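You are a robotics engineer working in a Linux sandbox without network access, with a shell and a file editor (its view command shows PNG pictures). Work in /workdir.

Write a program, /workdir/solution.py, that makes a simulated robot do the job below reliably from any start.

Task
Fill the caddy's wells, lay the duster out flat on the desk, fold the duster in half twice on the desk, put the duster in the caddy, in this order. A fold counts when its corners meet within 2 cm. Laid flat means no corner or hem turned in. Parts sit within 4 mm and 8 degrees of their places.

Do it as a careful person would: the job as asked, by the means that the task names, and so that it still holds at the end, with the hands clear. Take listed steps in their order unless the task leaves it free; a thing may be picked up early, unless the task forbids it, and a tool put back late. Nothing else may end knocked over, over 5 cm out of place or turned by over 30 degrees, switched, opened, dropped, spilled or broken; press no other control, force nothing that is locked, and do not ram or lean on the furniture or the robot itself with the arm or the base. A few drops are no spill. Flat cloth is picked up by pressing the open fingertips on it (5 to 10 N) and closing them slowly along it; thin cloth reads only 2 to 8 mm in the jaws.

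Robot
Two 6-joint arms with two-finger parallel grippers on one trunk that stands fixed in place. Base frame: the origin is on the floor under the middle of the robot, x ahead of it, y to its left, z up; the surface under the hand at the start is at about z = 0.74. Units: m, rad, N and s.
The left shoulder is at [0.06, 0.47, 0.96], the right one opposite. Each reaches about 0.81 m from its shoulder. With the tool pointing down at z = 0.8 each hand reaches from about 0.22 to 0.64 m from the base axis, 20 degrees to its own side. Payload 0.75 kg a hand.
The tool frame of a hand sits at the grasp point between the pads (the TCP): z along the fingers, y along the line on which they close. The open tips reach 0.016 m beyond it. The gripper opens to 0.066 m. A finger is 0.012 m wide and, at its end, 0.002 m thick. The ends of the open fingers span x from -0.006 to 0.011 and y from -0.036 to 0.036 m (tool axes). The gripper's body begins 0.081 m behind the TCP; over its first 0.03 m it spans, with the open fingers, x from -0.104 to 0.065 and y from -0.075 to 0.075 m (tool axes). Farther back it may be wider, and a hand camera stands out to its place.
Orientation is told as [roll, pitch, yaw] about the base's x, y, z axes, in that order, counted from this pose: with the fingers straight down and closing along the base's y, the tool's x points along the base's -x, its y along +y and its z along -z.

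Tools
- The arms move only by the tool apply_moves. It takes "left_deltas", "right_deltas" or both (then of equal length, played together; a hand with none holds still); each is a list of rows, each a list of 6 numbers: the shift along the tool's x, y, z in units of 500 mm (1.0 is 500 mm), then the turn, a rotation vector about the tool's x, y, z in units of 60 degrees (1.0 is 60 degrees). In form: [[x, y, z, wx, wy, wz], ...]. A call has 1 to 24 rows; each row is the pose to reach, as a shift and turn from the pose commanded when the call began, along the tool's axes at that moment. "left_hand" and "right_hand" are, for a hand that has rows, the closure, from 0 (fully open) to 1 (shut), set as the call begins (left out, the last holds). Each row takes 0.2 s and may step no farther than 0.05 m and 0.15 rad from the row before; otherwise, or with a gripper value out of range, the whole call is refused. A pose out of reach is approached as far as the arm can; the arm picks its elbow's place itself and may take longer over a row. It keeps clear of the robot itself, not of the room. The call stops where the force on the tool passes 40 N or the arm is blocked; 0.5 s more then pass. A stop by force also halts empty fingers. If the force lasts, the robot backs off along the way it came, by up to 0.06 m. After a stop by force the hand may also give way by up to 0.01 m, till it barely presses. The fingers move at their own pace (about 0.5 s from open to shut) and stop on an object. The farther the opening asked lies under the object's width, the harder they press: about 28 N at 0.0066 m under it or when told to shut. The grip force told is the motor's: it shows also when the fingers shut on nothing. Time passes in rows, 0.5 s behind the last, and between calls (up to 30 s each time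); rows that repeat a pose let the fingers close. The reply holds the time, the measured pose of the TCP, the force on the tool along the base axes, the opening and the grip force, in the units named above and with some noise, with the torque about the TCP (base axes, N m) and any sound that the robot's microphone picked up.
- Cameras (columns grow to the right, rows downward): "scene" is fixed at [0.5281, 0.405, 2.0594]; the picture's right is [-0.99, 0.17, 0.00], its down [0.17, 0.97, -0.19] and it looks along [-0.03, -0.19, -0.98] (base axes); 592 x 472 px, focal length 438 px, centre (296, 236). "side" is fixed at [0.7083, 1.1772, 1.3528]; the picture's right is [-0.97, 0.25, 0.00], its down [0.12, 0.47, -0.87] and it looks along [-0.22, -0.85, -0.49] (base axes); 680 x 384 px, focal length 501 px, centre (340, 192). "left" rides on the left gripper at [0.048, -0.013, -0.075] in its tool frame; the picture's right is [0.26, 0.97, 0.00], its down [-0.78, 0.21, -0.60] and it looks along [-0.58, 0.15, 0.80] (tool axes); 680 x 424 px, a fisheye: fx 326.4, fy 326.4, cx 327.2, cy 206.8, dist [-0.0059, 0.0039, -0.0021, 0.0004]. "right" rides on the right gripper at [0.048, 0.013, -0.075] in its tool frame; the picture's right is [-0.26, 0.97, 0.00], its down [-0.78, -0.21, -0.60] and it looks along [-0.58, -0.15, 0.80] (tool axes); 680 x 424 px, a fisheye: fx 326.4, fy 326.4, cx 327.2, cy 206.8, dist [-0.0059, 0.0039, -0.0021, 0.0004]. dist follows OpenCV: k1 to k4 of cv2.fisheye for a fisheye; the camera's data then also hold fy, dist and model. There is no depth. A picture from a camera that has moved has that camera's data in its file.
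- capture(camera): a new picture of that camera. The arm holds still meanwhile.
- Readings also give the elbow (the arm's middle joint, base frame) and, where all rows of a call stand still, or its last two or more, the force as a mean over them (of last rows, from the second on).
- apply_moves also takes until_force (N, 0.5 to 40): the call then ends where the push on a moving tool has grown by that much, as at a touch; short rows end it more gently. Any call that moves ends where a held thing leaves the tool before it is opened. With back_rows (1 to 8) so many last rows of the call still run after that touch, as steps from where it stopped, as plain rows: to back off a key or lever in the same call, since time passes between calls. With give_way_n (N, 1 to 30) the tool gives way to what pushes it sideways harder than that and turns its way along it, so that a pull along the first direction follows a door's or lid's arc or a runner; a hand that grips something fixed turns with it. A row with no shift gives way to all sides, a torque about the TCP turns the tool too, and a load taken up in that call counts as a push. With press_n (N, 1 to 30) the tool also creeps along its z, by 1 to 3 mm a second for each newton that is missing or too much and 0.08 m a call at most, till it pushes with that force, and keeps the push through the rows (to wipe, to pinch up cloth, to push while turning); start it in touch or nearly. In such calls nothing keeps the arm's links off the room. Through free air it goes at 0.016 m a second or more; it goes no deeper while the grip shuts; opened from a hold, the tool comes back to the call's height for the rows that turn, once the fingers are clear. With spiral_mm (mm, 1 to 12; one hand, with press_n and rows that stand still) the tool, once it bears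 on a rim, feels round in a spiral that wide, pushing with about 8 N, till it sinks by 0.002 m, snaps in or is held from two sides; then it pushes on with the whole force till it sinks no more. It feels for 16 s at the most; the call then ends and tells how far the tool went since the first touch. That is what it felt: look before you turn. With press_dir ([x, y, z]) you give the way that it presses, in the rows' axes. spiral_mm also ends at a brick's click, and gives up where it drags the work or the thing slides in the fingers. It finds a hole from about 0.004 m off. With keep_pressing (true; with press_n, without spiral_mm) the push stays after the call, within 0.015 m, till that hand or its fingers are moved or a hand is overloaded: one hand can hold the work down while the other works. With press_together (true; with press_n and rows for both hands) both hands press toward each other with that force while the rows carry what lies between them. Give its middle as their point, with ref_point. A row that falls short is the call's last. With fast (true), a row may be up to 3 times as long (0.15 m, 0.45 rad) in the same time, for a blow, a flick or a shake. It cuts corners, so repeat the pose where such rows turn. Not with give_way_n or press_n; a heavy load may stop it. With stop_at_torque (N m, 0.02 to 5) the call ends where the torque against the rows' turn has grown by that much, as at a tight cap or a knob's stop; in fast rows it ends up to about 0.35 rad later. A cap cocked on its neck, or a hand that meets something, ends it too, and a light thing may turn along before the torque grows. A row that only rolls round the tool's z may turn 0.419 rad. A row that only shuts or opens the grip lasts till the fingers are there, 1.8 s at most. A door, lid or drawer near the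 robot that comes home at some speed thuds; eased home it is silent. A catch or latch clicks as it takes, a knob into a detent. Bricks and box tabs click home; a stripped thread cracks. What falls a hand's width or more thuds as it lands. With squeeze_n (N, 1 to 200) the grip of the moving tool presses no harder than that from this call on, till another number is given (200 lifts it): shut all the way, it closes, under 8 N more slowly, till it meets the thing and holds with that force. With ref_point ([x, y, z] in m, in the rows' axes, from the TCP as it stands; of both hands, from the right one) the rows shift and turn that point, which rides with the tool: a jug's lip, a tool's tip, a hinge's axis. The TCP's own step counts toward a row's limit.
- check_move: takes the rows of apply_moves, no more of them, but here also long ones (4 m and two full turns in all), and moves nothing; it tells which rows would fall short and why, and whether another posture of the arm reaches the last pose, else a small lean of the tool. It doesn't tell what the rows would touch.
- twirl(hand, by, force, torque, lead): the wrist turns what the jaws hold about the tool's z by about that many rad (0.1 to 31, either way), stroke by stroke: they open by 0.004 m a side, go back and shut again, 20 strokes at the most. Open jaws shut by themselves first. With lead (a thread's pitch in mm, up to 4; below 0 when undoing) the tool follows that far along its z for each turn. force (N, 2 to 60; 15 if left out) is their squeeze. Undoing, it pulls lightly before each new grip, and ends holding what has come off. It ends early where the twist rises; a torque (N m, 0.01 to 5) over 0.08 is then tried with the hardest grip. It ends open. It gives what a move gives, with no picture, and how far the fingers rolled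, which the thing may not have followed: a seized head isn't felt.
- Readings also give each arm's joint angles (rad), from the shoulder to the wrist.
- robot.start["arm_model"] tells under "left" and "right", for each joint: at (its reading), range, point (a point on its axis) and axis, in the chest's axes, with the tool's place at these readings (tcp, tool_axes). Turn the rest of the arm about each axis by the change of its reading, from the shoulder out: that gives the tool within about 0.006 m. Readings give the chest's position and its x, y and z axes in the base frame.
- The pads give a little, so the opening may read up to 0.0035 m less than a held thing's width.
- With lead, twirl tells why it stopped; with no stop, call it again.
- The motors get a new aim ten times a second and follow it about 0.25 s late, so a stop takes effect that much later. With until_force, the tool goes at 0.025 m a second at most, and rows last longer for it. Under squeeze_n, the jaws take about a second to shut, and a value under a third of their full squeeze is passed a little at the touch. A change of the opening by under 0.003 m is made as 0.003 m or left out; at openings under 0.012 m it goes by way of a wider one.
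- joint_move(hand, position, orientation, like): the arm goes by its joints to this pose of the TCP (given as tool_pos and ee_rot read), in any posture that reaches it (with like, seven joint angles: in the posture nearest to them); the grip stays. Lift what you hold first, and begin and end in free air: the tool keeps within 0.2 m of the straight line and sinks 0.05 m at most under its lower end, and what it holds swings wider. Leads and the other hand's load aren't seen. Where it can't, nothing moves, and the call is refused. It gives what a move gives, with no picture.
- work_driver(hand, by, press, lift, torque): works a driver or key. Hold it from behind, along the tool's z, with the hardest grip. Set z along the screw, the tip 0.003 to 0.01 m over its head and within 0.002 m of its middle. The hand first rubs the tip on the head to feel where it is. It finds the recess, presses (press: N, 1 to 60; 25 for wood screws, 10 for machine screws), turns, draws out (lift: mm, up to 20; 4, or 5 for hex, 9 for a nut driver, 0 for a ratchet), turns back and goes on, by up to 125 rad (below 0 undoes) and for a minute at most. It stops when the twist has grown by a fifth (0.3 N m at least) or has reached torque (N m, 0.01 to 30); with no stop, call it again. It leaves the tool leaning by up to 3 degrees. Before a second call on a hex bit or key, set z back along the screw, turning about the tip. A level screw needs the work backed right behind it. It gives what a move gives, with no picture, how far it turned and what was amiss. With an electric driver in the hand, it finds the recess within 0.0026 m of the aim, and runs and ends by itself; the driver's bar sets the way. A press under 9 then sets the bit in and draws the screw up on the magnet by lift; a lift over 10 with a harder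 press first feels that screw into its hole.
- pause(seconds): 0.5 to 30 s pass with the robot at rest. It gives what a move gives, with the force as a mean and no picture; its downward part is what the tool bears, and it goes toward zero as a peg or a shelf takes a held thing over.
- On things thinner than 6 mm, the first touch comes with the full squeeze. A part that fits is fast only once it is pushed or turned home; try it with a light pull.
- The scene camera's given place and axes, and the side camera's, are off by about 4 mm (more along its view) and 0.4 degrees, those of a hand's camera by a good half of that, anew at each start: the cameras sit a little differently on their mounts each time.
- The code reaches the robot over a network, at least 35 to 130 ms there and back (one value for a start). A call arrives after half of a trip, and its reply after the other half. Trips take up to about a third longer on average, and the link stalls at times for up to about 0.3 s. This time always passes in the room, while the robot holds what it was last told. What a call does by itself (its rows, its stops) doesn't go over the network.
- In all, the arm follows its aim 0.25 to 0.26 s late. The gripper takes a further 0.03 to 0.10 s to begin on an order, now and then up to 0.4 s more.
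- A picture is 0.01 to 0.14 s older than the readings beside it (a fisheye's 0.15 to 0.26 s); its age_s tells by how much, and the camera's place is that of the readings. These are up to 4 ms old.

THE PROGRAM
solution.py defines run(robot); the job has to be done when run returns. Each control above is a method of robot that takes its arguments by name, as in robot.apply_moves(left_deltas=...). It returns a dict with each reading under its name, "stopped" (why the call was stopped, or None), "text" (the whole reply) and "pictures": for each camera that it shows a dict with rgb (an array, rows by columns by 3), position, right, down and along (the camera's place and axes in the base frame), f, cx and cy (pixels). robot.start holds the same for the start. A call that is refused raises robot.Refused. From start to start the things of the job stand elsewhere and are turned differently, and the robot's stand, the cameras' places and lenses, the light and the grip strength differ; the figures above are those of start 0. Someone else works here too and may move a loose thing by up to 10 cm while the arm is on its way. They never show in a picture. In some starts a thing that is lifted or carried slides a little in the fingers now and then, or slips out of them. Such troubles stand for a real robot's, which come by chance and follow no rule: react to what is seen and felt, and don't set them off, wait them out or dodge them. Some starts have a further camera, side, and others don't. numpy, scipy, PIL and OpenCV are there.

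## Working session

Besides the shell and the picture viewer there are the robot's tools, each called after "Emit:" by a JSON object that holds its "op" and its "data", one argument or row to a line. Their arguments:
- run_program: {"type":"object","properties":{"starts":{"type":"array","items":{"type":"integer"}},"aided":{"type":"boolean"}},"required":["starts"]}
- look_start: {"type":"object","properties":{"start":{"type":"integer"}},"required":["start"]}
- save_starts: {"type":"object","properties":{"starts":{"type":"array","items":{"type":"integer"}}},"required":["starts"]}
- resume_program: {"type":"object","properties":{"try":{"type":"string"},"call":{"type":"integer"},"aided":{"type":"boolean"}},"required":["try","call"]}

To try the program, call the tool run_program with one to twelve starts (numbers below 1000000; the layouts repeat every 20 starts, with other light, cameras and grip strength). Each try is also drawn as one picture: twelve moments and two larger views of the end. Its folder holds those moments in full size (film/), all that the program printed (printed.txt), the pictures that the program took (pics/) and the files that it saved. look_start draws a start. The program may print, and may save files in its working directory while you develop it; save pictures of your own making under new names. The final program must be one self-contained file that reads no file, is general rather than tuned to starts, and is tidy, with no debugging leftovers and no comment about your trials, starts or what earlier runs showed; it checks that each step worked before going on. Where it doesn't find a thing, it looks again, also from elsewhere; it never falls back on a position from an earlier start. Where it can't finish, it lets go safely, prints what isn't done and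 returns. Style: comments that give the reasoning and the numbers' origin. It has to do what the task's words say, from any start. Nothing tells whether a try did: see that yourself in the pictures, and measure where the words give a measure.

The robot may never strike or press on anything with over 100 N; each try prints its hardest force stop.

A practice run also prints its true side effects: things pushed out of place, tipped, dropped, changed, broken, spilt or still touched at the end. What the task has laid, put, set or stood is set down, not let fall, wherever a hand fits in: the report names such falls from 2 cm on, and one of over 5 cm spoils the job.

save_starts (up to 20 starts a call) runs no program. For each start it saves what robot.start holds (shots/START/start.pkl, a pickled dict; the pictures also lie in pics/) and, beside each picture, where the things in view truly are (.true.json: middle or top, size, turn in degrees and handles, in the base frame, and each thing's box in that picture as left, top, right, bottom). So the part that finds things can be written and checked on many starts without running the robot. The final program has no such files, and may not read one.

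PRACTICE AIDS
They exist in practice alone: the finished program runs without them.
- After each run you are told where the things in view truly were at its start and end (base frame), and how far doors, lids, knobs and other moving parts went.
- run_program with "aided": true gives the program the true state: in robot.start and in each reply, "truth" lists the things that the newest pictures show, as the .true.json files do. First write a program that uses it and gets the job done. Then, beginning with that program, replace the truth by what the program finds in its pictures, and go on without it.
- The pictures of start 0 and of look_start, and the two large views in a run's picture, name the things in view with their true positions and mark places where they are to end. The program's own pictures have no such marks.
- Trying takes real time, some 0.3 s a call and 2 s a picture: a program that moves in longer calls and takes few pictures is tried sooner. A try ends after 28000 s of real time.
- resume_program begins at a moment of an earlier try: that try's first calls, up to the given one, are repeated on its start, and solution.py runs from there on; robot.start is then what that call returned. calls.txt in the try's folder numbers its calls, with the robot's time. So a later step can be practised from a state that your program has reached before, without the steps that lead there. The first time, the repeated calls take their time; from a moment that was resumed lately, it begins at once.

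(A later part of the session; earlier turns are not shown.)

Emit:
{"op": "run_program", "data": {
  "starts": [60,66,69,71,77,80,86,91],
  "aided": true
}}

```text
start 60: the program ran to its end; ended at 112 s after 81 calls; force stops 0; side effects: none; picture: runs/013_start60/film.png
truly, at the start (base frame, m): caddy middle [0.658, -0.248, 0.76], turned 158.0 degrees; polish bottle middle [0.416, -0.306, 0.797], turned 150.0 degrees; pot brush middle [0.317, -0.331, 0.776], turned -156.0 degrees; pumice block middle [0.409, -0.189, 0.775], turned -67.0 degrees; dry sponge middle [0.377, -0.412, 0.782], turned -104.0 degrees; duster middle [0.425, 0.208, 0.762], its own corners [[0.549, 0.235, 0.761], [0.466, 0.282, 0.743], [0.351, 0.147, 0.744], [0.496, 0.093, 0.743]], 28% lying open; desk top [0.599, 0.09, 0.74], turned 90.0 degrees; caddy top [0.671, -0.216, 0.745], turned 158.0 degrees
truly, at the end (base frame, m): caddy middle [0.658, -0.248, 0.76], turned 158.0 degrees; polish bottle middle [0.416, -0.306, 0.797], turned 150.0 degrees; pot brush middle [0.317, -0.331, 0.776], turned -156.0 degrees; pumice block middle [0.409, -0.189, 0.775], turned -67.0 degrees; dry sponge middle [0.377, -0.412, 0.782], turned -104.0 degrees; duster middle [0.392, 0.131, 0.743], its own corners [[0.246, 0.291, 0.748], [0.559, 0.275, 0.751], [0.528, -0.041, 0.743], [0.219, -0.004, 0.734]], 97% lying open; desk top [0.599, 0.09, 0.74], turned 90.0 degrees; caddy top [0.671, -0.216, 0.745], turned 158.0 degrees
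at 0.35
 77   106s flat (312,315,315,298) at (226,-3) 0.28] [drag  l5/w8.4 0.52] [drag  l5/w3.4 0.71] [lift  r5/w3.8 l12/w4.2 0.97]
 81   112s fold1 failed MISS r23/w46.0/noshift l5/w46.0/noshift

start 66: the program ran to its end; ended at 204 s after 161 calls; force stops 0; side effects: none; picture: runs/013_start66/film.png
truly, at the start (base frame, m): caddy middle [0.623, -0.329, 0.76], turned -35.0 degrees; polish bottle middle [0.379, -0.306, 0.797], turned -153.0 degrees; pot brush middle [0.301, -0.269, 0.776], turned 94.0 degrees; pumice block middle [0.356, -0.467, 0.775], turned 30.0 degrees; dry sponge middle [0.331, -0.196, 0.782], turned -90.0 degrees; duster middle [0.492, 0.225, 0.76], its own corners [[0.621, 0.19, 0.761], [0.573, 0.285, 0.743], [0.414, 0.207, 0.743], [0.491, 0.087, 0.746]], 29% lying open; desk top [0.599, -0.01, 0.74], turned 90.0 degrees; caddy top [0.603, -0.357, 0.745], turned -35.0 degrees
truly, at the end (base frame, m): caddy middle [0.623, -0.329, 0.76], turned -35.0 degrees; polish bottle middle [0.379, -0.306, 0.797], turned -153.0 degrees; pot brush middle [0.301, -0.269, 0.776], turned 94.0 degrees; pumice block middle [0.356, -0.467, 0.775], turned 30.0 degrees; dry sponge middle [0.331, -0.196, 0.782], turned -90.0 degrees; duster middle [0.371, 0.154, 0.747], its own corners [[0.464, 0.257, 0.743], [0.405, 0.342, 0.749], [0.493, 0.042, 0.743], [0.364, -0.042, 0.743]], 56% lying open; desk top [0.599, -0.01, 0.74], turned 90.0 degrees; caddy top [0.603, -0.357, 0.745], turned -35.0 degrees
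at 0.5
<run_path>.Trouble: the duster doesn't lie flat
 [('run', 2110), ('cloth_job', 2100), ('spread', 1938)]

start 69: the program ran to its end; ended at 246 s after 176 calls; force stops 0; side effects: none; picture: runs/013_start69/film.png
truly, at the start (base frame, m): caddy middle [0.653, -0.268, 0.76], turned 165.0 degrees; polish bottle middle [0.432, -0.348, 0.797], turned 115.0 degrees; pot brush middle [0.434, -0.488, 0.776], turned 166.0 degrees; pumice block middle [0.383, -0.275, 0.775], turned 69.0 degrees; dry sponge middle [0.385, -0.127, 0.782], turned 84.0 degrees; duster middle [0.479, 0.211, 0.762], its own corners [[0.598, 0.245, 0.757], [0.526, 0.29, 0.743], [0.4, 0.142, 0.744], [0.565, 0.116, 0.743]], 29% lying open; desk top [0.649, 0.04, 0.74], turned 90.0 degrees; caddy top [0.662, -0.236, 0.745], turned 165.0 degrees
truly, at the end (base frame, m): caddy middle [0.653, -0.268, 0.76], turned 165.0 degrees; polish bottle middle [0.432, -0.348, 0.797], turned 115.0 degrees; pot brush middle [0.434, -0.488, 0.776], turned 166.0 degrees; pumice block middle [0.383, -0.275, 0.775], turned 69.0 degrees; dry sponge middle [0.385, -0.127, 0.782], turned 84.0 degrees; duster middle [0.45, 0.126, 0.745], its own corners [[0.586, 0.297, 0.743], [0.602, -0.021, 0.744], [0.317, -0.027, 0.764], [0.289, 0.254, 0.728]], 89% lying open; desk top [0.649, 0.04, 0.74], turned 90.0 degrees; caddy top [0.662, -0.236, 0.745], turned 165.0 degrees
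at 0.5
<run_path>.Trouble: the duster doesn't lie flat
 [('run', 2110), ('cloth_job', 2100), ('spread', 1938)]

start 71: the program ran to its end; ended at 264 s after 191 calls; force stops 0; side effects: none; picture: runs/013_start71/film.png
truly, at the start (base frame, m): caddy middle [0.577, -0.308, 0.76], turned 28.0 degrees; polish bottle middle [0.288, -0.269, 0.797], turned 147.0 degrees; pot brush middle [0.414, -0.58, 0.776], turned -7.0 degrees; pumice block middle [0.355, -0.372, 0.775], turned -104.0 degrees; dry sponge middle [0.304, -0.118, 0.782], turned 93.0 degrees; duster middle [0.437, 0.124, 0.766], its own corners [[0.548, 0.073, 0.743], [0.5, 0.184, 0.743], [0.372, 0.111, 0.743], [0.437, -0.011, 0.751]], 23% lying open; desk top [0.549, -0.06, 0.74], turned 90.0 degrees; caddy top [0.593, -0.339, 0.745], turned 28.0 degrees
truly, at the end (base frame, m): caddy middle [0.577, -0.308, 0.76], turned 28.0 degrees; polish bottle middle [0.288, -0.269, 0.797], turned 147.0 degrees; pot brush middle [0.414, -0.58, 0.776], turned -7.0 degrees; pumice block middle [0.355, -0.372, 0.775], turned -104.0 degrees; dry sponge middle [0.304, -0.118, 0.782], turned 93.0 degrees; duster middle [0.443, 0.122, 0.743], its own corners [[0.599, 0.278, 0.743], [0.288, 0.277, 0.752], [0.29, -0.028, 0.756], [0.598, -0.039, 0.743]], 99% lying open; desk top [0.549, -0.06, 0.74], turned 90.0 degrees; caddy top [0.593, -0.339, 0.745], turned 28.0 degrees
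at 0.35
187   259s flat (312,316,315,309) at (293,-27) 0.23] [drag MISS l5/w46.1/noshift 0.23] [drag  l5/w4.0 0.57] [drag  l5/w8.3 0.81] [lift MISS r5/w46.1 l18/w45.7 0.81] [lift  r5/w7.6 l18/w2.9 0.91] [lift MISS r23/w46.4/noshift l6/w45.7/noshift 0.91] [lift MISS r15/w46.4 l6/w45.7 0.91] [lift MISS r23/w46.4/noshift l6/w45.7/noshift 0.91] [lift MISS r15/w46.4 l6/w45.7 0.91] [lift MISS r23/w46.4/noshift l6/w45.7/noshift 0.91] [lift MISS r15/w46.4 l6/w45.7 0.91] [lift MISS r23/w46.4/noshift l6/w45.7/noshift 0.91] [lift  r18/w4.0 l6/w4.0 0.99]
191   264s fold1 failed MISS r37/w45.7/noshift l8/w45.4/noshift

start 77: the program ran to its end; ended at 140 s after 103 calls; force stops 0; side effects: none; picture: runs/013_start77/film.png
truly, at the start (base frame, m): caddy middle [0.672, -0.3, 0.76], turned -30.0 degrees; polish bottle middle [0.451, -0.355, 0.797], turned 84.0 degrees; pot brush middle [0.386, -0.222, 0.776], turned 171.0 degrees; pumice block middle [0.361, -0.353, 0.775], turned 14.0 degrees; dry sponge middle [0.325, -0.127, 0.782], turned -92.0 degrees; duster middle [0.38, 0.298, 0.762], its own corners [[0.5, 0.239, 0.757], [0.471, 0.332, 0.743], [0.297, 0.296, 0.744], [0.324, 0.173, 0.757]], 28% lying open; desk top [0.549, 0.04, 0.74], turned 90.0 degrees; caddy top [0.655, -0.329, 0.745], turned -30.0 degrees
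truly, at the end (base frame, m): caddy middle [0.672, -0.3, 0.76], turned -30.0 degrees; polish bottle middle [0.451, -0.355, 0.797], turned 84.0 degrees; pot brush middle [0.386, -0.222, 0.776], turned 171.0 degrees; pumice block middle [0.361, -0.353, 0.775], turned 14.0 degrees; dry sponge middle [0.325, -0.126, 0.782], turned -92.0 degrees; duster middle [0.444, 0.129, 0.743], its own corners [[0.601, 0.288, 0.743], [0.286, 0.283, 0.743], [0.289, -0.022, 0.754], [0.599, -0.031, 0.743]], 99% lying open; desk top [0.549, 0.04, 0.74], turned 90.0 degrees; caddy top [0.655, -0.329, 0.745], turned -30.0 degrees
at 0.5
 99   135s flat (317,315,313,309) at (287,-23) 0.28] [drag  l5/w6.4 0.52] [lift  r5/w6.0 l5/w4.0 0.89] [lift MISS r12/w45.6 l10/w45.8 0.89] [lift  r12/w4.0 l10/w3.2 0.99]
103   140s fold1 failed MISS r40/w45.8/noshift l10/w45.6/noshift

start 80: the program ran to its end; ended at 223 s after 169 calls; force stops 0; side effects: none; picture: runs/013_start80/film.png
truly, at the start (base frame, m): caddy middle [0.658, -0.248, 0.76], turned 158.0 degrees; polish bottle middle [0.415, -0.307, 0.797], turned 150.0 degrees; pot brush middle [0.317, -0.331, 0.776], turned -156.0 degrees; pumice block middle [0.409, -0.189, 0.775], turned -67.0 degrees; dry sponge middle [0.377, -0.412, 0.782], turned -104.0 degrees; duster middle [0.425, 0.207, 0.762], its own corners [[0.549, 0.235, 0.761], [0.466, 0.282, 0.743], [0.351, 0.147, 0.744], [0.496, 0.093, 0.743]], 28% lying open; desk top [0.599, 0.09, 0.74], turned 90.0 degrees; caddy top [0.671, -0.217, 0.745], turned 158.0 degrees
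truly, at the end (base frame, m): caddy middle [0.658, -0.248, 0.76], turned 158.0 degrees; polish bottle middle [0.415, -0.307, 0.797], turned 150.0 degrees; pot brush middle [0.317, -0.331, 0.776], turned -156.0 degrees; pumice block middle [0.409, -0.189, 0.775], turned -67.0 degrees; dry sponge middle [0.377, -0.412, 0.782], turned -104.0 degrees; duster middle [0.391, 0.136, 0.745], its own corners [[0.339, 0.279, 0.751], [0.539, 0.291, 0.752], [0.526, -0.027, 0.743], [0.317, -0.018, 0.761]], 79% lying open; desk top [0.599, 0.09, 0.74], turned 90.0 degrees; caddy top [0.671, -0.217, 0.745], turned 158.0 degrees
at 0.5
<run_path>.Trouble: the duster doesn't lie flat
 [('run', 2110), ('cloth_job', 2100), ('spread', 1938)]

start 86: the program ran to its end; ended at 205 s after 163 calls; force stops 0; side effects: none; picture: runs/013_start86/film.png
truly, at the start (base frame, m): caddy middle [0.623, -0.329, 0.76], turned -35.0 degrees; polish bottle middle [0.379, -0.306, 0.797], turned -153.0 degrees; pot brush middle [0.301, -0.269, 0.776], turned 94.0 degrees; pumice block middle [0.356, -0.467, 0.775], turned 30.0 degrees; dry sponge middle [0.331, -0.196, 0.782], turned -90.0 degrees; duster middle [0.492, 0.225, 0.76], its own corners [[0.621, 0.19, 0.761], [0.573, 0.285, 0.743], [0.414, 0.207, 0.743], [0.491, 0.087, 0.746]], 29% lying open; desk top [0.599, -0.01, 0.74], turned 90.0 degrees; caddy top [0.603, -0.357, 0.745], turned -35.0 degrees
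truly, at the end (base frame, m): caddy middle [0.623, -0.329, 0.76], turned -35.0 degrees; polish bottle middle [0.379, -0.306, 0.797], turned -153.0 degrees; pot brush middle [0.301, -0.269, 0.776], turned 94.0 degrees; pumice block middle [0.356, -0.467, 0.775], turned 30.0 degrees; dry sponge middle [0.331, -0.196, 0.782], turned -90.0 degrees; duster middle [0.343, 0.17, 0.748], its own corners [[0.405, 0.283, 0.755], [0.35, 0.362, 0.749], [0.488, 0.08, 0.743], [0.357, -0.023, 0.744]], 57% lying open; desk top [0.599, -0.01, 0.74], turned 90.0 degrees; caddy top [0.603, -0.357, 0.745], turned -35.0 degrees
at 0.5
<run_path>.Trouble: the duster doesn't lie flat
 [('run', 2110), ('cloth_job', 2100), ('spread', 1938)]

start 91: the program ran to its end; ended at 176 s after 125 calls; force stops 0; side effects: none; picture: runs/013_start91/film.png
truly, at the start (base frame, m): caddy middle [0.577, -0.308, 0.76], turned 28.0 degrees; polish bottle middle [0.288, -0.269, 0.797], turned 147.0 degrees; pot brush middle [0.414, -0.58, 0.776], turned -7.0 degrees; pumice block middle [0.355, -0.372, 0.775], turned -104.0 degrees; dry sponge middle [0.304, -0.118, 0.782], turned 93.0 degrees; duster middle [0.437, 0.124, 0.766], its own corners [[0.548, 0.073, 0.743], [0.5, 0.184, 0.743], [0.372, 0.111, 0.743], [0.437, -0.011, 0.751]], 23% lying open; desk top [0.549, -0.06, 0.74], turned 90.0 degrees; caddy top [0.593, -0.339, 0.745], turned 28.0 degrees
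truly, at the end (base frame, m): caddy middle [0.577, -0.308, 0.76], turned 28.0 degrees; polish bottle middle [0.288, -0.269, 0.797], turned 147.0 degrees; pot brush middle [0.414, -0.58, 0.776], turned -7.0 degrees; pumice block middle [0.355, -0.372, 0.775], turned -104.0 degrees; dry sponge middle [0.304, -0.118, 0.782], turned 93.0 degrees; duster middle [0.429, 0.126, 0.743], its own corners [[0.583, 0.282, 0.743], [0.276, 0.28, 0.744], [0.272, -0.028, 0.743], [0.583, -0.034, 0.744]], 98% lying open; desk top [0.549, -0.06, 0.74], turned 90.0 degrees; caddy top [0.593, -0.339, 0.745], turned 28.0 degrees
at 0.5
121   171s flat (308,314,302,302) at (282,-22) 0.23] [drag  l5/w3.9 0.55] [drag  l5/w6.5 0.80] [lift  r5/w5.8 l18/w3.9 0.77] [lift  r15/w4.1 l5/w3.9 0.96] [lift  r5/w3.2 l5/w8.3 0.98]
125   176s fold1 failed MISS r34/w45.7/noshift l5/w46.1/noshift
```

```bash
cd /workdir && wc -l src/*.py && cat src/00_head.py src/10_geometry.py src/20_arms.py
```

```text
     7 src/00_head.py
   101 src/10_geometry.py
   241 src/20_arms.py
   189 src/30_camera.py
    50 src/35_solids.py
   188 src/40_survey.py
   110 src/45_outline.py
   188 src/47_things.py
   119 src/50_worker.py
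   158 src/60_caddy.py
   305 src/65_fill.py
   165 src/70_pinch.py
   216 src/75_duster.py
  2037 total
"""Fill the caddy's wells, spread the duster, fold it twice and lay it in the caddy."""
import itertools

import cv2
import numpy as np
from scipy.spatial.transform import Rotation

# ---------------------------------------------------------------------------------------------
# Geometry. Poses are 4 x 4 matrices, lengths are in m, angles in rad.
# ---------------------------------------------------------------------------------------------
UP = np.array([0.0, 0.0, 1.0])
DOWN_AXES = np.diag([-1.0, 1.0, -1.0])      # the tool's axes at roll = pitch = yaw = 0
DESK_Z = 0.74


class Trouble(Exception):
    """A step can't be done; the text tells which."""


def turn(vector):
    return cv2.Rodrigues(np.asarray(vector, float))[0]


def turn_vector(matrix):
    return Rotation.from_matrix(matrix).as_rotvec()


def about_z(angle):
    c, s = np.cos(angle), np.sin(angle)
    return np.array([[c, -s, 0], [s, c, 0], [0, 0, 1]])


def about_y(angle):
    c, s = np.cos(angle), np.sin(angle)
    return np.array([[c, 0, s], [0, 1, 0], [-s, 0, c]])


def pose(position, axes=np.eye(3)):
    matrix = np.eye(4)
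    matrix[:3, :3], matrix[:3, 3] = axes, position
    return matrix


def nudge(six):
    """The pose of a small shift and rotation vector."""
    return pose(six[:3], turn(six[3:]))


def on_desk(place):
    """The pose of a thing that stands on the desk at (x, y, yaw)."""
    return pose([place[0], place[1], DESK_Z], about_z(place[2]))


def inverse(matrix):
    return pose(-matrix[:3, :3].T @ matrix[:3, 3], matrix[:3, :3].T)


def carry(matrix, points):
    return np.asarray(points, float) @ matrix[:3, :3].T + matrix[:3, 3]


def shifted(matrix, shift):
    return pose(matrix[:3, 3] + shift, matrix[:3, :3])


def tool_axes(yaw, lean=0.0):
    """Fingers down, leaning their tips toward the heading yaw; they close across that heading."""
    return about_z(yaw) @ about_y(-lean) @ DOWN_AXES


def wrap(angle):
    return (angle + np.pi) % (2 * np.pi) - np.pi


def heading(vector):
    return np.arctan2(vector[1], vector[0])


def toward(angle):
    return np.array([np.cos(angle), np.sin(angle)])


def norm(vector):
    return np.linalg.norm(vector, axis=-1)


def unit(vector):
    return vector / (norm(vector)[..., None] + 1e-12)


def gap(a, b):
    """The distance and the angle between two poses."""
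    cosine = (np.trace(a[:3, :3].T @ b[:3, :3]) - 1) / 2
    return norm(a[:3, 3] - b[:3, 3]), np.arccos(np.clip(cosine, -1, 1))


def between(a, b, part):
    spin = turn_vector(b[:3, :3] @ a[:3, :3].T)
    return pose(a[:3, 3] + part * (b[:3, 3] - a[:3, 3]), turn(part * spin) @ a[:3, :3])


def line(a, b, step=0.03, count=None):
    """The poses of a straight move from a (left out) to b."""
    distance, angle = gap(a, b)
    count = count or max(1, int(np.ceil(max(distance / step, angle / 0.11))))
    return [between(a, b, k / count) for k in range(1, count + 1)]


# ---------------------------------------------------------------------------------------------
# The arms. The links' lengths and the joints' ranges are those of robot.start["arm_model"].
# ---------------------------------------------------------------------------------------------
UPPER_ARM, UPPER_ARM_KINK, FOREARM, HAND_LENGTH = 0.3059, 0.1965, 0.3, 0.2
JOINT_LOW = np.array([-3.0, -1.75, 0.33, -2.95, -1.75, -2.95])   # the elbow stays a little bent
JOINT_HIGH = np.array([3.0, 1.17, 3.0, 2.95, 2.1, 2.95])
FULL_OPENING = 0.066
TIP_LENGTH = 0.016                          # from the TCP to the fingers' ends


class Arm:
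    """One arm. Its joint angles are counted as the right arm's; the left one is its mirror."""

    def __init__(self, name):
        self.name = name
        self.side = 1 if name == "left" else -1
        self.signs = np.array([-self.side, 1, 1, -self.side, 1, -self.side])
        self.shoulder = np.array([0.06, 0.47 * self.side, 0.96])
        self.offsets = np.zeros(6)          # true minus read angles, found by the Survey
        self.aim = None                     # the pose that was last commanded
        self.aim_joints = None
        self.drift = np.zeros((2, 6))       # what lag() lacks, for falling and rising angles

    def note(self, reply):
        angles = np.array(reply[self.name + "_joint angles"])
        self.joints = angles[[0, 1, 3, 4, 5, 6]] * self.signs
        axes = Rotation.from_euler("xyz", reply[self.name + "_ee_rot"]).as_matrix() @ DOWN_AXES
        self.read = pose(reply[self.name + "_tool_pos"], axes)
        self.width = reply[self.name + "_width"]
        self.force = np.array(reply[self.name + "_force"])

    def links(self, joints):
        """The elbow's place, the wrist's place and the tool's pose."""
        base = about_z(joints[0])
        forearm = base @ about_y(joints[1] + joints[2])
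        axes = forearm @ about_z(joints[3]) @ about_y(joints[4]) @ about_z(joints[5])
        elbow = self.shoulder + UPPER_ARM * (base @ about_y(joints[1] + UPPER_ARM_KINK))[:, 2]
        wrist = elbow + FOREARM * forearm[:, 2]
        return elbow, wrist, pose(wrist + HAND_LENGTH * axes[:, 2], axes)

    def forward(self, joints):
        return self.links(joints)[2]

    def solve(self, target):
        """The true joint angles for a tool pose (elbow up, wrist bent down), or None."""
        reach = target[:3, 3] - HAND_LENGTH * target[:3, 2] - self.shoulder
        cosine = (reach @ reach - UPPER_ARM ** 2 - FOREARM ** 2) / (2 * UPPER_ARM * FOREARM)
        if abs(cosine) > 1:
            return None
        bend = np.arccos(cosine)
        rise = np.arctan2(norm(reach[:2]), reach[2]) - np.arctan2(
            FOREARM * np.sin(bend), UPPER_ARM + FOREARM * cosine)
        wrist = (about_z(heading(reach)) @ about_y(rise + bend)).T @ target[:3, :3]
        joints = np.array([heading(reach), rise - UPPER_ARM_KINK, bend + UPPER_ARM_KINK,
                           heading(wrist[:, 2]), np.arccos(np.clip(wrist[2, 2], -1, 1)),
                           np.arctan2(wrist[2, 1], -wrist[2, 0])])
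        read = joints - self.offsets
        return joints if np.all((read > JOINT_LOW) & (read < JOINT_HIGH)) else None

    def reaches(self, *targets):
        """Whether the arm can go through these poses with a spare bend in elbow and wrist."""
        last = None
        for target in targets:
            joints = self.solve(target)
            if joints is None or joints[2] < 0.48 or joints[4] < 0.3:
                return False
            if last is not None and np.abs(joints - last)[[3, 5]].max() > 2.2:
                return False                # the wrist would have to pass its end stop
            last = joints
        return True

    def over(self, target, z):
        """That pose raised to z, and drawn in if the arm is too short for it there (or None)."""
        inward = np.r_[unit((self.shoulder - target[:3, 3])[:2]), 0]
        raised = (shifted(target, UP * max(z - target[2, 3], 0) + inward * draw)
                  for draw in np.arange(0, 0.15, 0.01))
        return next((where for where in raised if self.reaches(where)), None)

    def arc(self, a, b, step=0.03):
        """The poses from a (left out) to b when all joints turn evenly; all are in reach."""
        first, last = self.solve(a), self.solve(b)
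        if first is None or last is None:
            return line(a, b, step)
        count = max(len(line(a, b, step)), int(np.abs(last - first).max() / 0.13) + 1)
        return [self.forward(joints) for joints in np.linspace(first, last, count + 1)[1:]]

    def correction(self, joints, offsets):
        """What turns a pose that is read at these angles into the true one."""
        return self.forward(joints + offsets) @ inverse(self.forward(joints))

    @property
    def pose(self):
        return self.correction(self.joints, self.offsets) @ self.read

    def lag(self, joints, way):
        """How far each joint rests from its command after turning this way (+1 or -1).

        Measured in free air: the shoulder sags and sticks the more, the farther the wrist is out.
        """
        out = norm((self.links(joints)[1] - self.shoulder)[:2])
        falling = np.array([0.002, 0.004 + 0.085 * out, 0.013, 0.002, 0.006, 0.006])
        rising = np.array([-0.002, -0.017 + 0.05 * out, -0.0045, -0.002, -0.002, -0.006])
        return np.where(way > 0, rising + self.drift[1], falling + self.drift[0])

    def commands(self, path, dead=0.0008):
        """Joint commands, a row for each true pose, that lead each joint by its friction."""
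        at = self.solve(self.pose)
        at = self.joints if at is None else at - self.offsets
        command, rows = self.aim_joints, []
        self.ways = np.zeros(6)
        for target in path:
            if target is not None:
                joints = self.solve(target)
                if joints is None:
                    raise Trouble(f"the {self.name} arm can't reach {target[:3, 3].round(2)}")
                joints = joints - self.offsets
                moves = np.abs(joints - at) > dead
                self.ways = np.where(moves, np.sign(joints - at), self.ways)
                command = np.where(moves, joints - self.lag(joints, joints - at), command)
                at = np.where(moves, joints, at)
            rows.append(command)
        self.goal_joints = at
        return rows

    def learn(self):
        """After a move in free air, take up part of what each joint has missed its goal by."""
        at = self.solve(self.pose)
        if at is not None:
            miss = np.clip(at - self.offsets - self.goal_joints, -0.008, 0.008)
            for row, way in enumerate((-1, 1)):
                self.drift[row] += np.where(self.ways == way, 0.75 * miss, 0)
            self.drift = np.clip(self.drift, -0.02, 0.02)


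class Body:
    """Moves the arms to true poses."""

    def __init__(self, robot):
        self.robot = robot
        self.left, self.right = Arm("left"), Arm("right")
        self.arms = (self.left, self.right)
        self.note(robot.start)
        for arm in self.arms:
            arm.aim, arm.aim_joints = arm.read, arm.joints

    def note(self, reply):
        for arm in self.arms:
            arm.note(reply)
        return reply["stopped"]

    def swing(self, arm, target):
        """Go by the joints, through free air. This also makes the commanded pose known anew."""
        commanded, arm.aim_joints = arm.aim_joints, arm.joints
        joints = arm.commands([target], dead=-1)[0]
        aim = arm.forward(joints)
        angles = Rotation.from_matrix(aim[:3, :3] @ DOWN_AXES).as_euler("xyz")
        try:
            stopped = self.note(self.robot.joint_move(
                hand=arm.name, position=aim[:3, 3].tolist(), orientation=angles.tolist(),
                like=np.insert(joints * arm.signs, 2, 0.0).tolist()))
        except self.robot.Refused:
            arm.aim_joints = commanded
            return self.follow({arm: arm.arc(arm.pose, target)})
        arm.aim, arm.aim_joints = (arm.read, arm.joints) if stopped else (aim, joints)
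        return stopped

    def follow(self, paths, openings=None, rest=0, free=False, **options):
        """Lead the hands through true poses, one a row (None: stay). Tells why it was stopped."""
        length = max(map(len, paths.values())) + rest
        stopped = self.play({arm: arm.commands(path + [None] * (length - len(path)))
                             for arm, path in paths.items()}, openings, **options)
        if free and not stopped:
            for arm in paths:
                arm.learn()
        return stopped

    def press(self, depths):
        """Lower the commands of hands that rest on something, so that they bear on it harder."""
        aims = {arm: arm.solve(shifted(arm.aim, -UP * depth)) for arm, depth in depths.items()}
        return self.play({arm: [arm.aim_joints if aim is None else aim] * 2
                          for arm, aim in aims.items()})

    def play(self, commands, openings=None, **options):
        """Send rows of joint commands."""
        joints = {arm: [arm.aim_joints] + rows for arm, rows in commands.items()}
        rows = {arm: [] for arm in commands}
        for k in range(max(map(len, commands.values()))):
            # A row may step 0.05 m and 0.15 rad; longer steps are split, for both hands alike.
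            for parts in itertools.count(1):
                pieces = {arm: np.linspace(q[k], q[k + 1], parts + 1) for arm, q in joints.items()}
                steps = [gap(arm.forward(a), arm.forward(b))
                         for arm, piece in pieces.items() for a, b in zip(piece, piece[1:])]
                if np.all(np.array(steps) < [0.048, 0.145]):
                    break
            for arm, piece in pieces.items():
                rows[arm] += list(piece[1:])
        for first in range(0, len(rows[arm]), 24):
            call, aims = dict(options), {}
            for arm in commands:
                aims[arm] = [arm.forward(q) for q in rows[arm][first:first + 24]]
                steps = [inverse(arm.aim) @ aim for aim in aims[arm]]
                call[arm.name + "_deltas"] = [
                    np.r_[s[:3, 3] / 0.5, turn_vector(s[:3, :3]) / (np.pi / 3)].tolist()
                    for s in steps]
                if first == 0 and openings and arm in openings:
                    call[arm.name + "_hand"] = float(np.clip(1 - openings[arm] / FULL_OPENING, 0, 1))
            stopped = self.note(self.robot.apply_moves(**call))
            for arm in commands:
                if stopped:                 # the robot then commands the pose that it reads
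                    arm.aim, arm.aim_joints = arm.read, arm.joints
                else:
                    arm.aim, arm.aim_joints = aims[arm][-1], rows[arm][first:first + 24][-1]
            if stopped:
                return stopped
        return None

    def go(self, targets, step=0.03, **options):
        """Move the hands in straight lines, arriving together."""
        count = max(len(line(arm.pose, target, step)) for arm, target in targets.items())
        return self.follow({arm: line(arm.pose, target, count=count)
                            for arm, target in targets.items()}, **options)

    def settle(self, targets, within=0.001, tries=3, **options):
        """Move in free air, and correct the move until the hands are there."""
        for _ in range(tries):
            stopped = self.go(targets, rest=1, free=True, **options)
            misses = [gap(arm.pose, target) for arm, target in targets.items()]
            if stopped or all(d < within and a < 0.006 + 4 * within for d, a in misses):
                break
        return stopped

    def sink(self, arm, target, by=0.012):
        """Come down to a pose from above. Each joint then turns the same way as the last time, and
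        as it will farther down, so that its friction is the same and what learn() took up holds."""
        above = shifted(target, UP * by)
        return self.go({arm: above}) or self.follow({arm: line(above, target, by / 3)}, rest=1, free=True)

    def grip(self, openings, rows=1, **options):
        return self.follow({arm: [None] * rows for arm in openings}, openings, **options)
```

```bash
cd /workdir && cat src/70_pinch.py src/75_duster.py
```

```text
# ---------------------------------------------------------------------------------------------
# Holding cloth. A hand's state is told as a key: its fingertips' x, y and height over the desk,
# its yaw, and the level rotation vector by which it is swung from hanging straight down.
# ---------------------------------------------------------------------------------------------
TIP = np.array([0.0025, 0, TIP_LENGTH])     # the middle of the fingers' ends, which are 17 mm long
INSET = 0.015                               # a pinch is this far inside the hems
HOVER = pose(-UP * 0.07)                    # from here a hand's camera sees the hem sharply


def hand_at(key):
    axes = turn([*key[4:], 0]) @ tool_axes(key[3])
    return pose(key[:3] + UP * (DESK_Z + 0.0085 * abs(axes[2, 0])) - axes @ TIP, axes)


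def key_of(hand):
    swing = unit(np.cross(hand[:3, 2], UP)) * np.arccos(np.clip(-hand[2, 2], -1, 1))
    tip = carry(hand, TIP) - UP * (DESK_Z + 0.0085 * abs(hand[2, 0]))
    return np.r_[tip, heading(-turn(-swing) @ hand[:3, 0]), swing[:2]]


class Pinch:
    """One finger bears on the cloth, the other on the desk beside it. As they close, the outer one
    scoops up all layers; with both on the cloth, only the top one would come."""

    def __init__(self, arm, spot, inward, layers, yaw, lean):
        self.arm, self.inward, self.opening = arm, inward, 0.043 + 0.003 * layers
        self.inner = spot + (0.013 + 0.003 * layers) * inward       # where that finger bears
        roll = np.arcsin(layers * LAYER / self.opening)             # so that both touch
        self.axes = turn(np.r_[-left_of(inward), 0] * roll) @ tool_axes(yaw, lean)

    def hand(self, height):
        tips = np.r_[self.inner - self.inward * self.opening / 2, height]
        return hand_at(np.r_[tips, key_of(pose((0, 0, 0), self.axes))[3:]])


class Pincher(Porter):
    def plan_pinch(self, arm, spot, ways, layers, ahead=None):
        """The best (cost, Pinch) at a spot, of the ways (cost, heading into the cloth) to close.
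        With ahead, the hand has to face that way."""
        best, solids = (np.inf, None), self.obstacles()
        for (extra, way), side in itertools.product(ways, (-1, 1)):
            yaw = way + side * np.pi / 2
            if ahead is not None and toward(yaw) @ ahead <= 0:
                continue
            for lean in np.arange(0, 0.86, 0.05):
                pinch = Pinch(arm, spot, toward(way), layers, yaw, lean)
                hands = [pinch.hand(0) @ HOVER, pinch.hand(0.02), pinch.hand(0), pinch.hand(-0.025)]
                outer = pinch.inner - pinch.opening * pinch.inward - self.survey.desk[:2]
                if arm.reaches(*hands) and np.all(np.abs(outer) < DESK_SIZE / 2 - 0.008):
                    room = clearance(hand_points(pinch.opening), hands[:3], solids)
                    cost = extra + lean + 0.1 * arm.solve(hands[2])[5] ** 2 + max(0.025 - room, 0) * 40
                    if room > 0.008 and cost < best[0]:
                        best = cost, pinch
                    if room > 0.025:
                        break
        return best

    def plan_corner(self, arm, corner, inward, layers, ahead=None, best_way=None):
        """A corner can be taken from any side between its two hems' normals."""
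        ways = heading(inward) + np.linspace(-np.pi / 4, np.pi / 4, 5)
        costs = 0.5 * np.abs(wrap(ways - heading(inward if best_way is None else best_way)))
        return self.plan_pinch(arm, corner + np.sqrt(2) * INSET * inward, list(zip(costs, ways)), layers, ahead)

    def look_closely(self, arm, place):
        """How far the outline at a place is from where the scene camera saw it, as this hand has it."""
        shot = self.survey.shoot(arm)
        shot.hide(self.others())
        return self.cloth.shift_seen(shot, place, 0.04)

    def take(self, *pinches):
        """Pinch the cloth. Tells whether each hand holds it; if not, none does."""
        self.body.grip({pinch.arm: pinch.opening for pinch in pinches})
        for pinch in pinches:
            self.travel(pinch.arm, pinch.hand(0) @ HOVER)
            pinch.shift = self.look_closely(pinch.arm, pinch.inner - 0.02 * pinch.inward)
            if pinch.shift is None:
                return False
            pinch.inner = pinch.inner + pinch.shift
            if pinch.arm.solve(pinch.hand(-0.02)) is None:
                return False
        self.body.settle({pinch.arm: pinch.hand(0.024) for pinch in pinches}, 0.003, 2)
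        # An arm yields by about 4.5 mm/N at 1 m from its shoulder. With its friction, the 5 to
        # 10 N that are needed read as 11 N.
        soft = {p.arm: 0.0045 * norm(p.inner - p.arm.shoulder[:2]) ** 2 for p in pinches}
        self.body.go({p.arm: p.hand(0.006 - 5 * soft[p.arm]) for p in pinches}, step=0.008, rest=1)
        for _ in range(4):
            if any(abs(arm.force[2] - 11) > 2.5 for arm in soft):
                self.body.press({arm: np.clip((11 - arm.force[2]) * soft[arm], -0.006, 0.01) for arm in soft})
        self.pressed(pinches)
        for _ in range(3):                  # the robot may stop the fingers as they rub on the desk
            if not self.body.grip({arm: 0 for arm in soft}, rows=3, squeeze_n=60) or max(
                    arm.width for arm in soft) < 0.015:
                break
            self.body.press({arm: np.clip((11 - arm.force[2]) * soft[arm], -0.006, 0.015) for arm in soft})
        if self.holding(soft):
            return True
        self.let_go(soft)
        return False

    def pressed(self, pinches):
        pass

    @staticmethod
    def holding(arms):
        """One layer reads about 2.5 mm, shut empty fingers 0."""
        return all(0.0008 < arm.width < 0.025 for arm in arms)

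    def cloth_ways(self, keys, starts, step):
        """The poses through keys (x, y, height, yaw) for each arm, all reaching them together.
        Where an arm is too short, its hand swings outward."""
        tracks = {}
        for arm in keys:
            track = np.vstack([key_of(starts[arm])] + [np.r_[key, 0, 0] for key in keys[arm]])
            out = np.array([heading(key[:2] - arm.shoulder[:2]) for key in track])
            track[:, 3] = out + wrap(track[:, 3] - out)
            track[1:, 3] = np.clip(track[1:, 3], out[1:] - 2.6, out[1:] + 2.6)
            tracks[arm] = track
        steps = np.abs(np.diff(list(tracks.values()), axis=1))
        marks = np.r_[0, np.cumsum(np.maximum(norm(steps[..., :3]) / step, norm(steps[..., 3:]) / 0.12).max(0) + 1e-6)]
        rows, ways = np.linspace(0, marks[-1], int(marks[-1]) + 2)[1:], {}
        for arm, track in tracks.items():
            track = np.array([np.interp(rows, marks, column) for column in track.T]).T
            outward = np.array([[0, 0, 0, 0, *-left_of(unit(key[:2] - arm.shoulder[:2]))] for key in track])
            needs = [next((swing for swing in np.arange(0, 1.6, 0.04) if arm.reaches(hand_at(key + swing * out))), None)
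                     for key, out in zip(track, outward)]
            if None in needs:
                return None
            needs = (np.array(needs) - 0.07 * np.abs(rows[:, None] - rows)).max(1)
            ways[arm] = [hand_at(key) for key in track + needs[:, None] * outward]
            if any(arm.solve(hand) is None for hand in ways[arm]):
                return None
        return ways

    def lead(self, keys, step=0.025, rest=1):
        """Take held cloth through keys. Tells whether it got there with the cloth still held."""
        ways = self.cloth_ways(keys, {arm: arm.pose for arm in keys}, step)
        for _ in range(3 if ways else 0):
            stopped = self.body.follow(ways, rest=rest)
            if not stopped or "force" in stopped or not self.holding(keys):
                return not stopped and self.holding(keys)
            # The robot takes thin cloth that settles in the jaws for lost, and stops.
            row = np.argmin(sum(norm(np.array(way)[:, :3, 3] - arm.pose[:3, 3]) for arm, way in ways.items()))
            ways = {arm: way[row:] for arm, way in ways.items()}
        return False

    def let_go(self, arms, away=(0, 0)):
        """Open a little and rise, drawing away so that the pinched flap sinks outward."""
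        self.body.grip({arm: min(arm.width + 0.026, FULL_OPENING) for arm in arms})
        keys = {arm: [key_of(arm.pose)[:4] + [*away, 0.04, 0], key_of(arm.pose)[:4] + [*away, 0.09, 0]] for arm in arms}
        self.body.follow(self.cloth_ways(keys, {arm: arm.pose for arm in arms}, 0.025)
                         or {arm: [arm.pose] for arm in arms})

    def give_up(self, arms):
        """Bring down what may still be held, clear of the caddy, and let it go."""
        for arm in arms:
            x, y, height, yaw = key_of(arm.pose)[:4]
            if self.holding([arm]) and height > 0.03:
                for other in arms:
                    if other is not arm and not self.holding([other]):
                        self.park(other)
                spot = [0.38, FLAT_Y + 0.12 * arm.side]
                self.lead({arm: [[0.55, spot[1], height, yaw], [*spot, 0.012, yaw]]})
            self.let_go([arm])


# ---------------------------------------------------------------------------------------------
# Spreading, folding and stowing the duster
# ---------------------------------------------------------------------------------------------
# A fold's arc, as (part of the way, height). It stays inside the circle about the crease, so the
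# lower layer isn't pulled along. From its fourth point the corner to be met is in view.
FOLD_ARC = ((0.03, 0.03), (0.2, 0.09), (0.5, 0.115), (0.72, 0.09), (0.9, 0.05), (1, 0.022), (1, 0.008))


class Folder(Pincher):
    over, at = (0.0, 0.0), 0.5

    @property
    def near_x(self):
        """The flat duster's near hem: on the desk, and with room for a hand before the stand."""
        return max(self.survey.desk[0] - DESK_SIZE[0] / 2 + 0.008, 0.29)

    def see_duster(self, layers=1):
        for _ in range(3):
            self.cloth = Outline(self.overview(), DESK_Z + layers * LAYER)
            if self.cloth.found:
                return
        raise Trouble("the duster isn't to be seen")

    def rectangle_seen(self):
        """The duster's corners, from near right on anticlockwise, if its outline has four clean ones."""
        corners, short = self.cloth.quadrangle()
        if corners is None or short.max() > 0.02:
            return None
        return np.roll(corners, -np.argmin(corners.sum(1)), 0)

    def lies_flat(self):
        corners = self.rectangle_seen()
        return (corners is not None and self.cloth.area > 0.95 * DUSTER_SIDE ** 2
                and self.cloth.quadrangle()[1].max() < 0.012
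                and np.abs(norm(corners - np.roll(corners, 1, 0)) - DUSTER_SIDE).max() < 0.02)

    def hems(self):
        """(doubt, tip, next tip) for the stretches of the outline that may be a hem from corner to corner."""
        found = []
        for a, b in itertools.permutations(self.cloth.tips, 2):
            outward, inward = self.cloth.bulge(a, b)
            length = norm(b.xy - a.xy)
            if 0.22 < length < DUSTER_SIDE + 0.02 and outward < 0.035:
                found.append((a.flaw + b.flaw + max(0.3 - length, 0) / 0.05 + (outward + inward) / 0.025, a, b))
        return found

    def plan_lift(self, most_doubt):
        """Pinches for the right and the left hand at the two ends of a hem, or None."""
        best = (np.inf, None)
        for doubt, *tips in self.hems():
            right, left = sorted(tips, key=lambda tip: tip.xy[1])
            if doubt < most_doubt and left.xy[1] - right.xy[1] > 0.1:
                across = left_of(unit(tips[1].xy - tips[0].xy))
                plans = [self.plan_corner(arm, tip.xy, tip.inward, 1, other.xy - tip.xy, across)
                         for arm, tip, other in ((self.right, right, left), (self.left, left, right))]
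                cost = doubt + 0.5 * (plans[0][0] + plans[1][0])
                if cost < best[0]:
                    # The blurred tips lie about 3 mm inside the true corners.
                    insets = (plans[0][1].inner - right.xy - plans[1][1].inner + left.xy) @ unit(left.xy - right.xy)
                    best = cost, ([pinch for _, pinch in plans], DUSTER_SIDE - insets - 0.006)
        return best[1]

    def lift_and_lay(self, pinches, span):
        """Hang the duster up by a hem, and draw it toward the robot as it comes down on the desk."""
        if not self.take(*pinches):
            return
        arms, half = self.body.arms, span / 2

        def keys(*marks):
            return {arm: [[x, FLAT_Y + arm.side * half, height, -arm.side * np.pi / 2] for x, height in marks]
                    for arm in arms}

        lift, end = keys((0.5, 0.3), (0.58, 0.34), (0.66, 0.32)), self.near_x + 2 * INSET
        for arm in arms:
            lift[arm].insert(0, key_of(arm.pose)[:4] + [0, 0, 0.08, 0])
        if self.lead(lift, 0.035, rest=3) and self.lead(
                keys((0.6, 0.265), (0.45, 0.12), (end + 0.04, 0.035), (end, 0.01)), 0.03):
            self.let_go(arms, (-0.015, 0))
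        else:
            self.give_up(arms)

    def drag_corner(self, tried):
        """Pull a tip away from the heap, which draws a hem straight. The best place to pull it to
        is where the right hand can take it."""
        goals = np.array([[self.near_x + 0.07, FLAT_Y - 0.15], [0.42, 0.5], [0.62, 0.3]])
        options = []
        for tip, (k, goal) in itertools.product(self.cloth.tips, enumerate(goals)):
            outward = unit(tip.xy - self.cloth.middle)
            pull = min((goal - tip.xy) @ outward, 0.25)
            again = sum(norm(tip.xy - before) < 0.03 for before in tried)
            if pull > 0.03:
                options.append((0.6 * tip.flaw - 8 * pull + (k > 0) + 0.7 * again, tip, goal))
        for _, tip, goal in sorted(options, key=lambda option: option[0]):
            _, pinch = min((self.plan_corner(arm, tip.xy, tip.inward, 1) for arm in self.body.arms
                            if norm(goal - arm.shoulder[:2]) < 0.68), key=lambda plan: plan[0])
            if pinch:
                tried.append(tip.xy)
                if self.take(pinch):
                    x, y, _, yaw = key_of(pinch.arm.pose)[:4]
                    end = yaw + wrap(heading(tip.xy - goal) - heading(tip.inward))
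                    self.lead({pinch.arm: [[x, y, 0.035, yaw], [*goal, 0.03, end], [*goal, 0.008, end]]})
                    self.let_go([pinch.arm], 0.015 * unit(goal - tip.xy))
                return
        raise Trouble("no hand can take hold of the duster")

    def spread(self):
        tried = []
        for _ in range(16):
            self.see_duster()
            if self.lies_flat() and self.plan_first_fold():
                return
            plan = self.plan_lift(4.2 + 0.4 * len(tried))
            if plan:
                self.lift_and_lay(*plan)
            else:
                self.drag_corner(tried)
        raise Trouble("the duster doesn't lie flat")

    def plan_first_fold(self):
        """(pinch, corner, corner to be met) for each hand: the far hem comes to the near one."""
        near_right, far_right, far_left, near_left = self.rectangle_seen()
        moves = []
        for arm, corner, other, goal in ((self.right, far_right, far_left, near_right),
                                         (self.left, far_left, far_right, near_left)):
            inward = unit(unit(other - corner) + unit(goal - corner))
            moves.append((self.plan_corner(arm, corner, inward, 1, other - corner, goal - corner)[1], corner, goal))
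        return moves if all(move[0] for move in moves) else None

    def plan_second_fold(self):
        """One hand takes the middle of the left end to the right one; only it reaches both."""
        near_right, far_right, far_left, near_left = self.rectangle_seen()
        inward = unit(near_right - near_left)
        spot = near_left + self.at * (far_left - near_left) + INSET * inward
        pinch = self.plan_pinch(self.left, spot, [(0, heading(inward))], 2)[1]
        return [(pinch, near_left, near_right)] if pinch else None

    def fold(self, moves, layers):
        """Tells whether the cloth was laid over."""
        if not self.take(*(move[0] for move in moves)):
            return False
        arms, shifts = [move[0].arm for move in moves], np.zeros((len(moves), 2))
        starts = [key_of(arm.pose) for arm in arms]

        def keys(arc):
            found = {}
            for (pinch, corner, goal), start, shift in zip(moves, starts, shifts):
                way = unit(goal - corner)
                held = pinch.inner - pinch.shift - corner       # from the corner, and so mirrored
                end = goal + shift + held + (self.over[layers - 1] - 2 * held @ way) * way
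                turn_by = 2 * wrap(2 * (heading(way) + np.pi / 2 - start[3])) / 2
                found[pinch.arm] = [[*(start[:2] + part * (end - start[:2])), height + (layers - 1) * LAYER,
                                     start[3] + part * turn_by] for part, height in arc]
            return found

        done = self.lead(keys(FOLD_ARC[:4]))
        for k, (pinch, _, goal) in enumerate(moves if done else []):
            shift = self.look_closely(pinch.arm, goal)
            self.saw(pinch, goal, shift)
            shifts[k] = 0 if shift is None else shift
        if done and self.lead(keys(FOLD_ARC[4:]), 0.015):
            self.laid()
            self.let_go(arms, 0.015 * unit(moves[0][2] - moves[0][1]))
            return True
        self.give_up(arms)
        return False

    def saw(self, *args):
        pass

    def laid(self):
        pass

    def plan_stow(self, corners):
        """The right hand takes all four corners in one pinch, so that they stay together. It lets
        the opposite tip down in the tray and draws the corners along the tray's diagonal."""
        arm, diagonal = self.right, unit(corners[2] - corners[0])
        _, pinch = self.plan_corner(arm, corners[0], diagonal, 4)
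        if pinch is None:
            return None
        best, solids = (np.inf, None), self.others() + [STAND]
        middle = carry(on_desk(self.survey.caddy), [*TRAY_MIDDLE, 0])[:2]
        reach = (corners.mean(0) - pinch.inner) @ diagonal
        for way in self.survey.caddy[2] + np.pi / 4 + np.arange(4) * np.pi / 2:
            yaw = key_of(pinch.hand(0))[3] + way - heading(diagonal)
            end = middle - about_z(way - heading(diagonal))[:2, :2] @ (corners.mean(0) - pinch.inner)
            keys = [[*(end + toward(way) * along), height, yaw]
                    for along, height in ((0.17, 0.24), (0.16, 0.19), (0.09, 0.11), (0.025, 0.045), (0, 0.025))]
            start = hand_at(np.r_[keys[0], 0, 0])
            ways = self.cloth_ways({arm: keys}, {arm: start}, 0.02)
            if ways:
                room = clearance(hand_points(0.035), ways[arm][3:], solids)
                last = ways[arm][-1]
                cost = np.arccos(-last[2, 2]) + 0.3 * np.arccos(-ways[arm][2][2, 2]) + max(0.03 - room, 0) * 40 + 0.1 * arm.solve(last)[5] ** 2
                if room > 0.008 and cost < best[0] and abs(wrap(yaw - heading(end - arm.shoulder[:2]))) < 2.6:
                    best = cost, (pinch, keys, way)
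        return best[1]

    def stow(self, plan):
        pinch, keys, way = plan
        arm = pinch.arm
        if not self.take(pinch):
            return False
        x, y, _, yaw = key_of(arm.pose)[:4]
        inward = 0.06 * unit(self.cloth.middle - [x, y])
        high = 0.35                         # its tip then passes over the bottle
        if self.lead({arm: [[x, y, 0.03, yaw], [*([x, y] + inward), 0.15, yaw], [*([x, y] + inward), high, yaw],
                            [*keys[0][:2], high, keys[0][3]], keys[0]]}, 0.03, rest=3):
            self.laid()
            if self.lead({arm: keys[1:]}, 0.015):
                self.laid()
                self.let_go([arm])
                return True
        self.give_up([arm])
        return False
```

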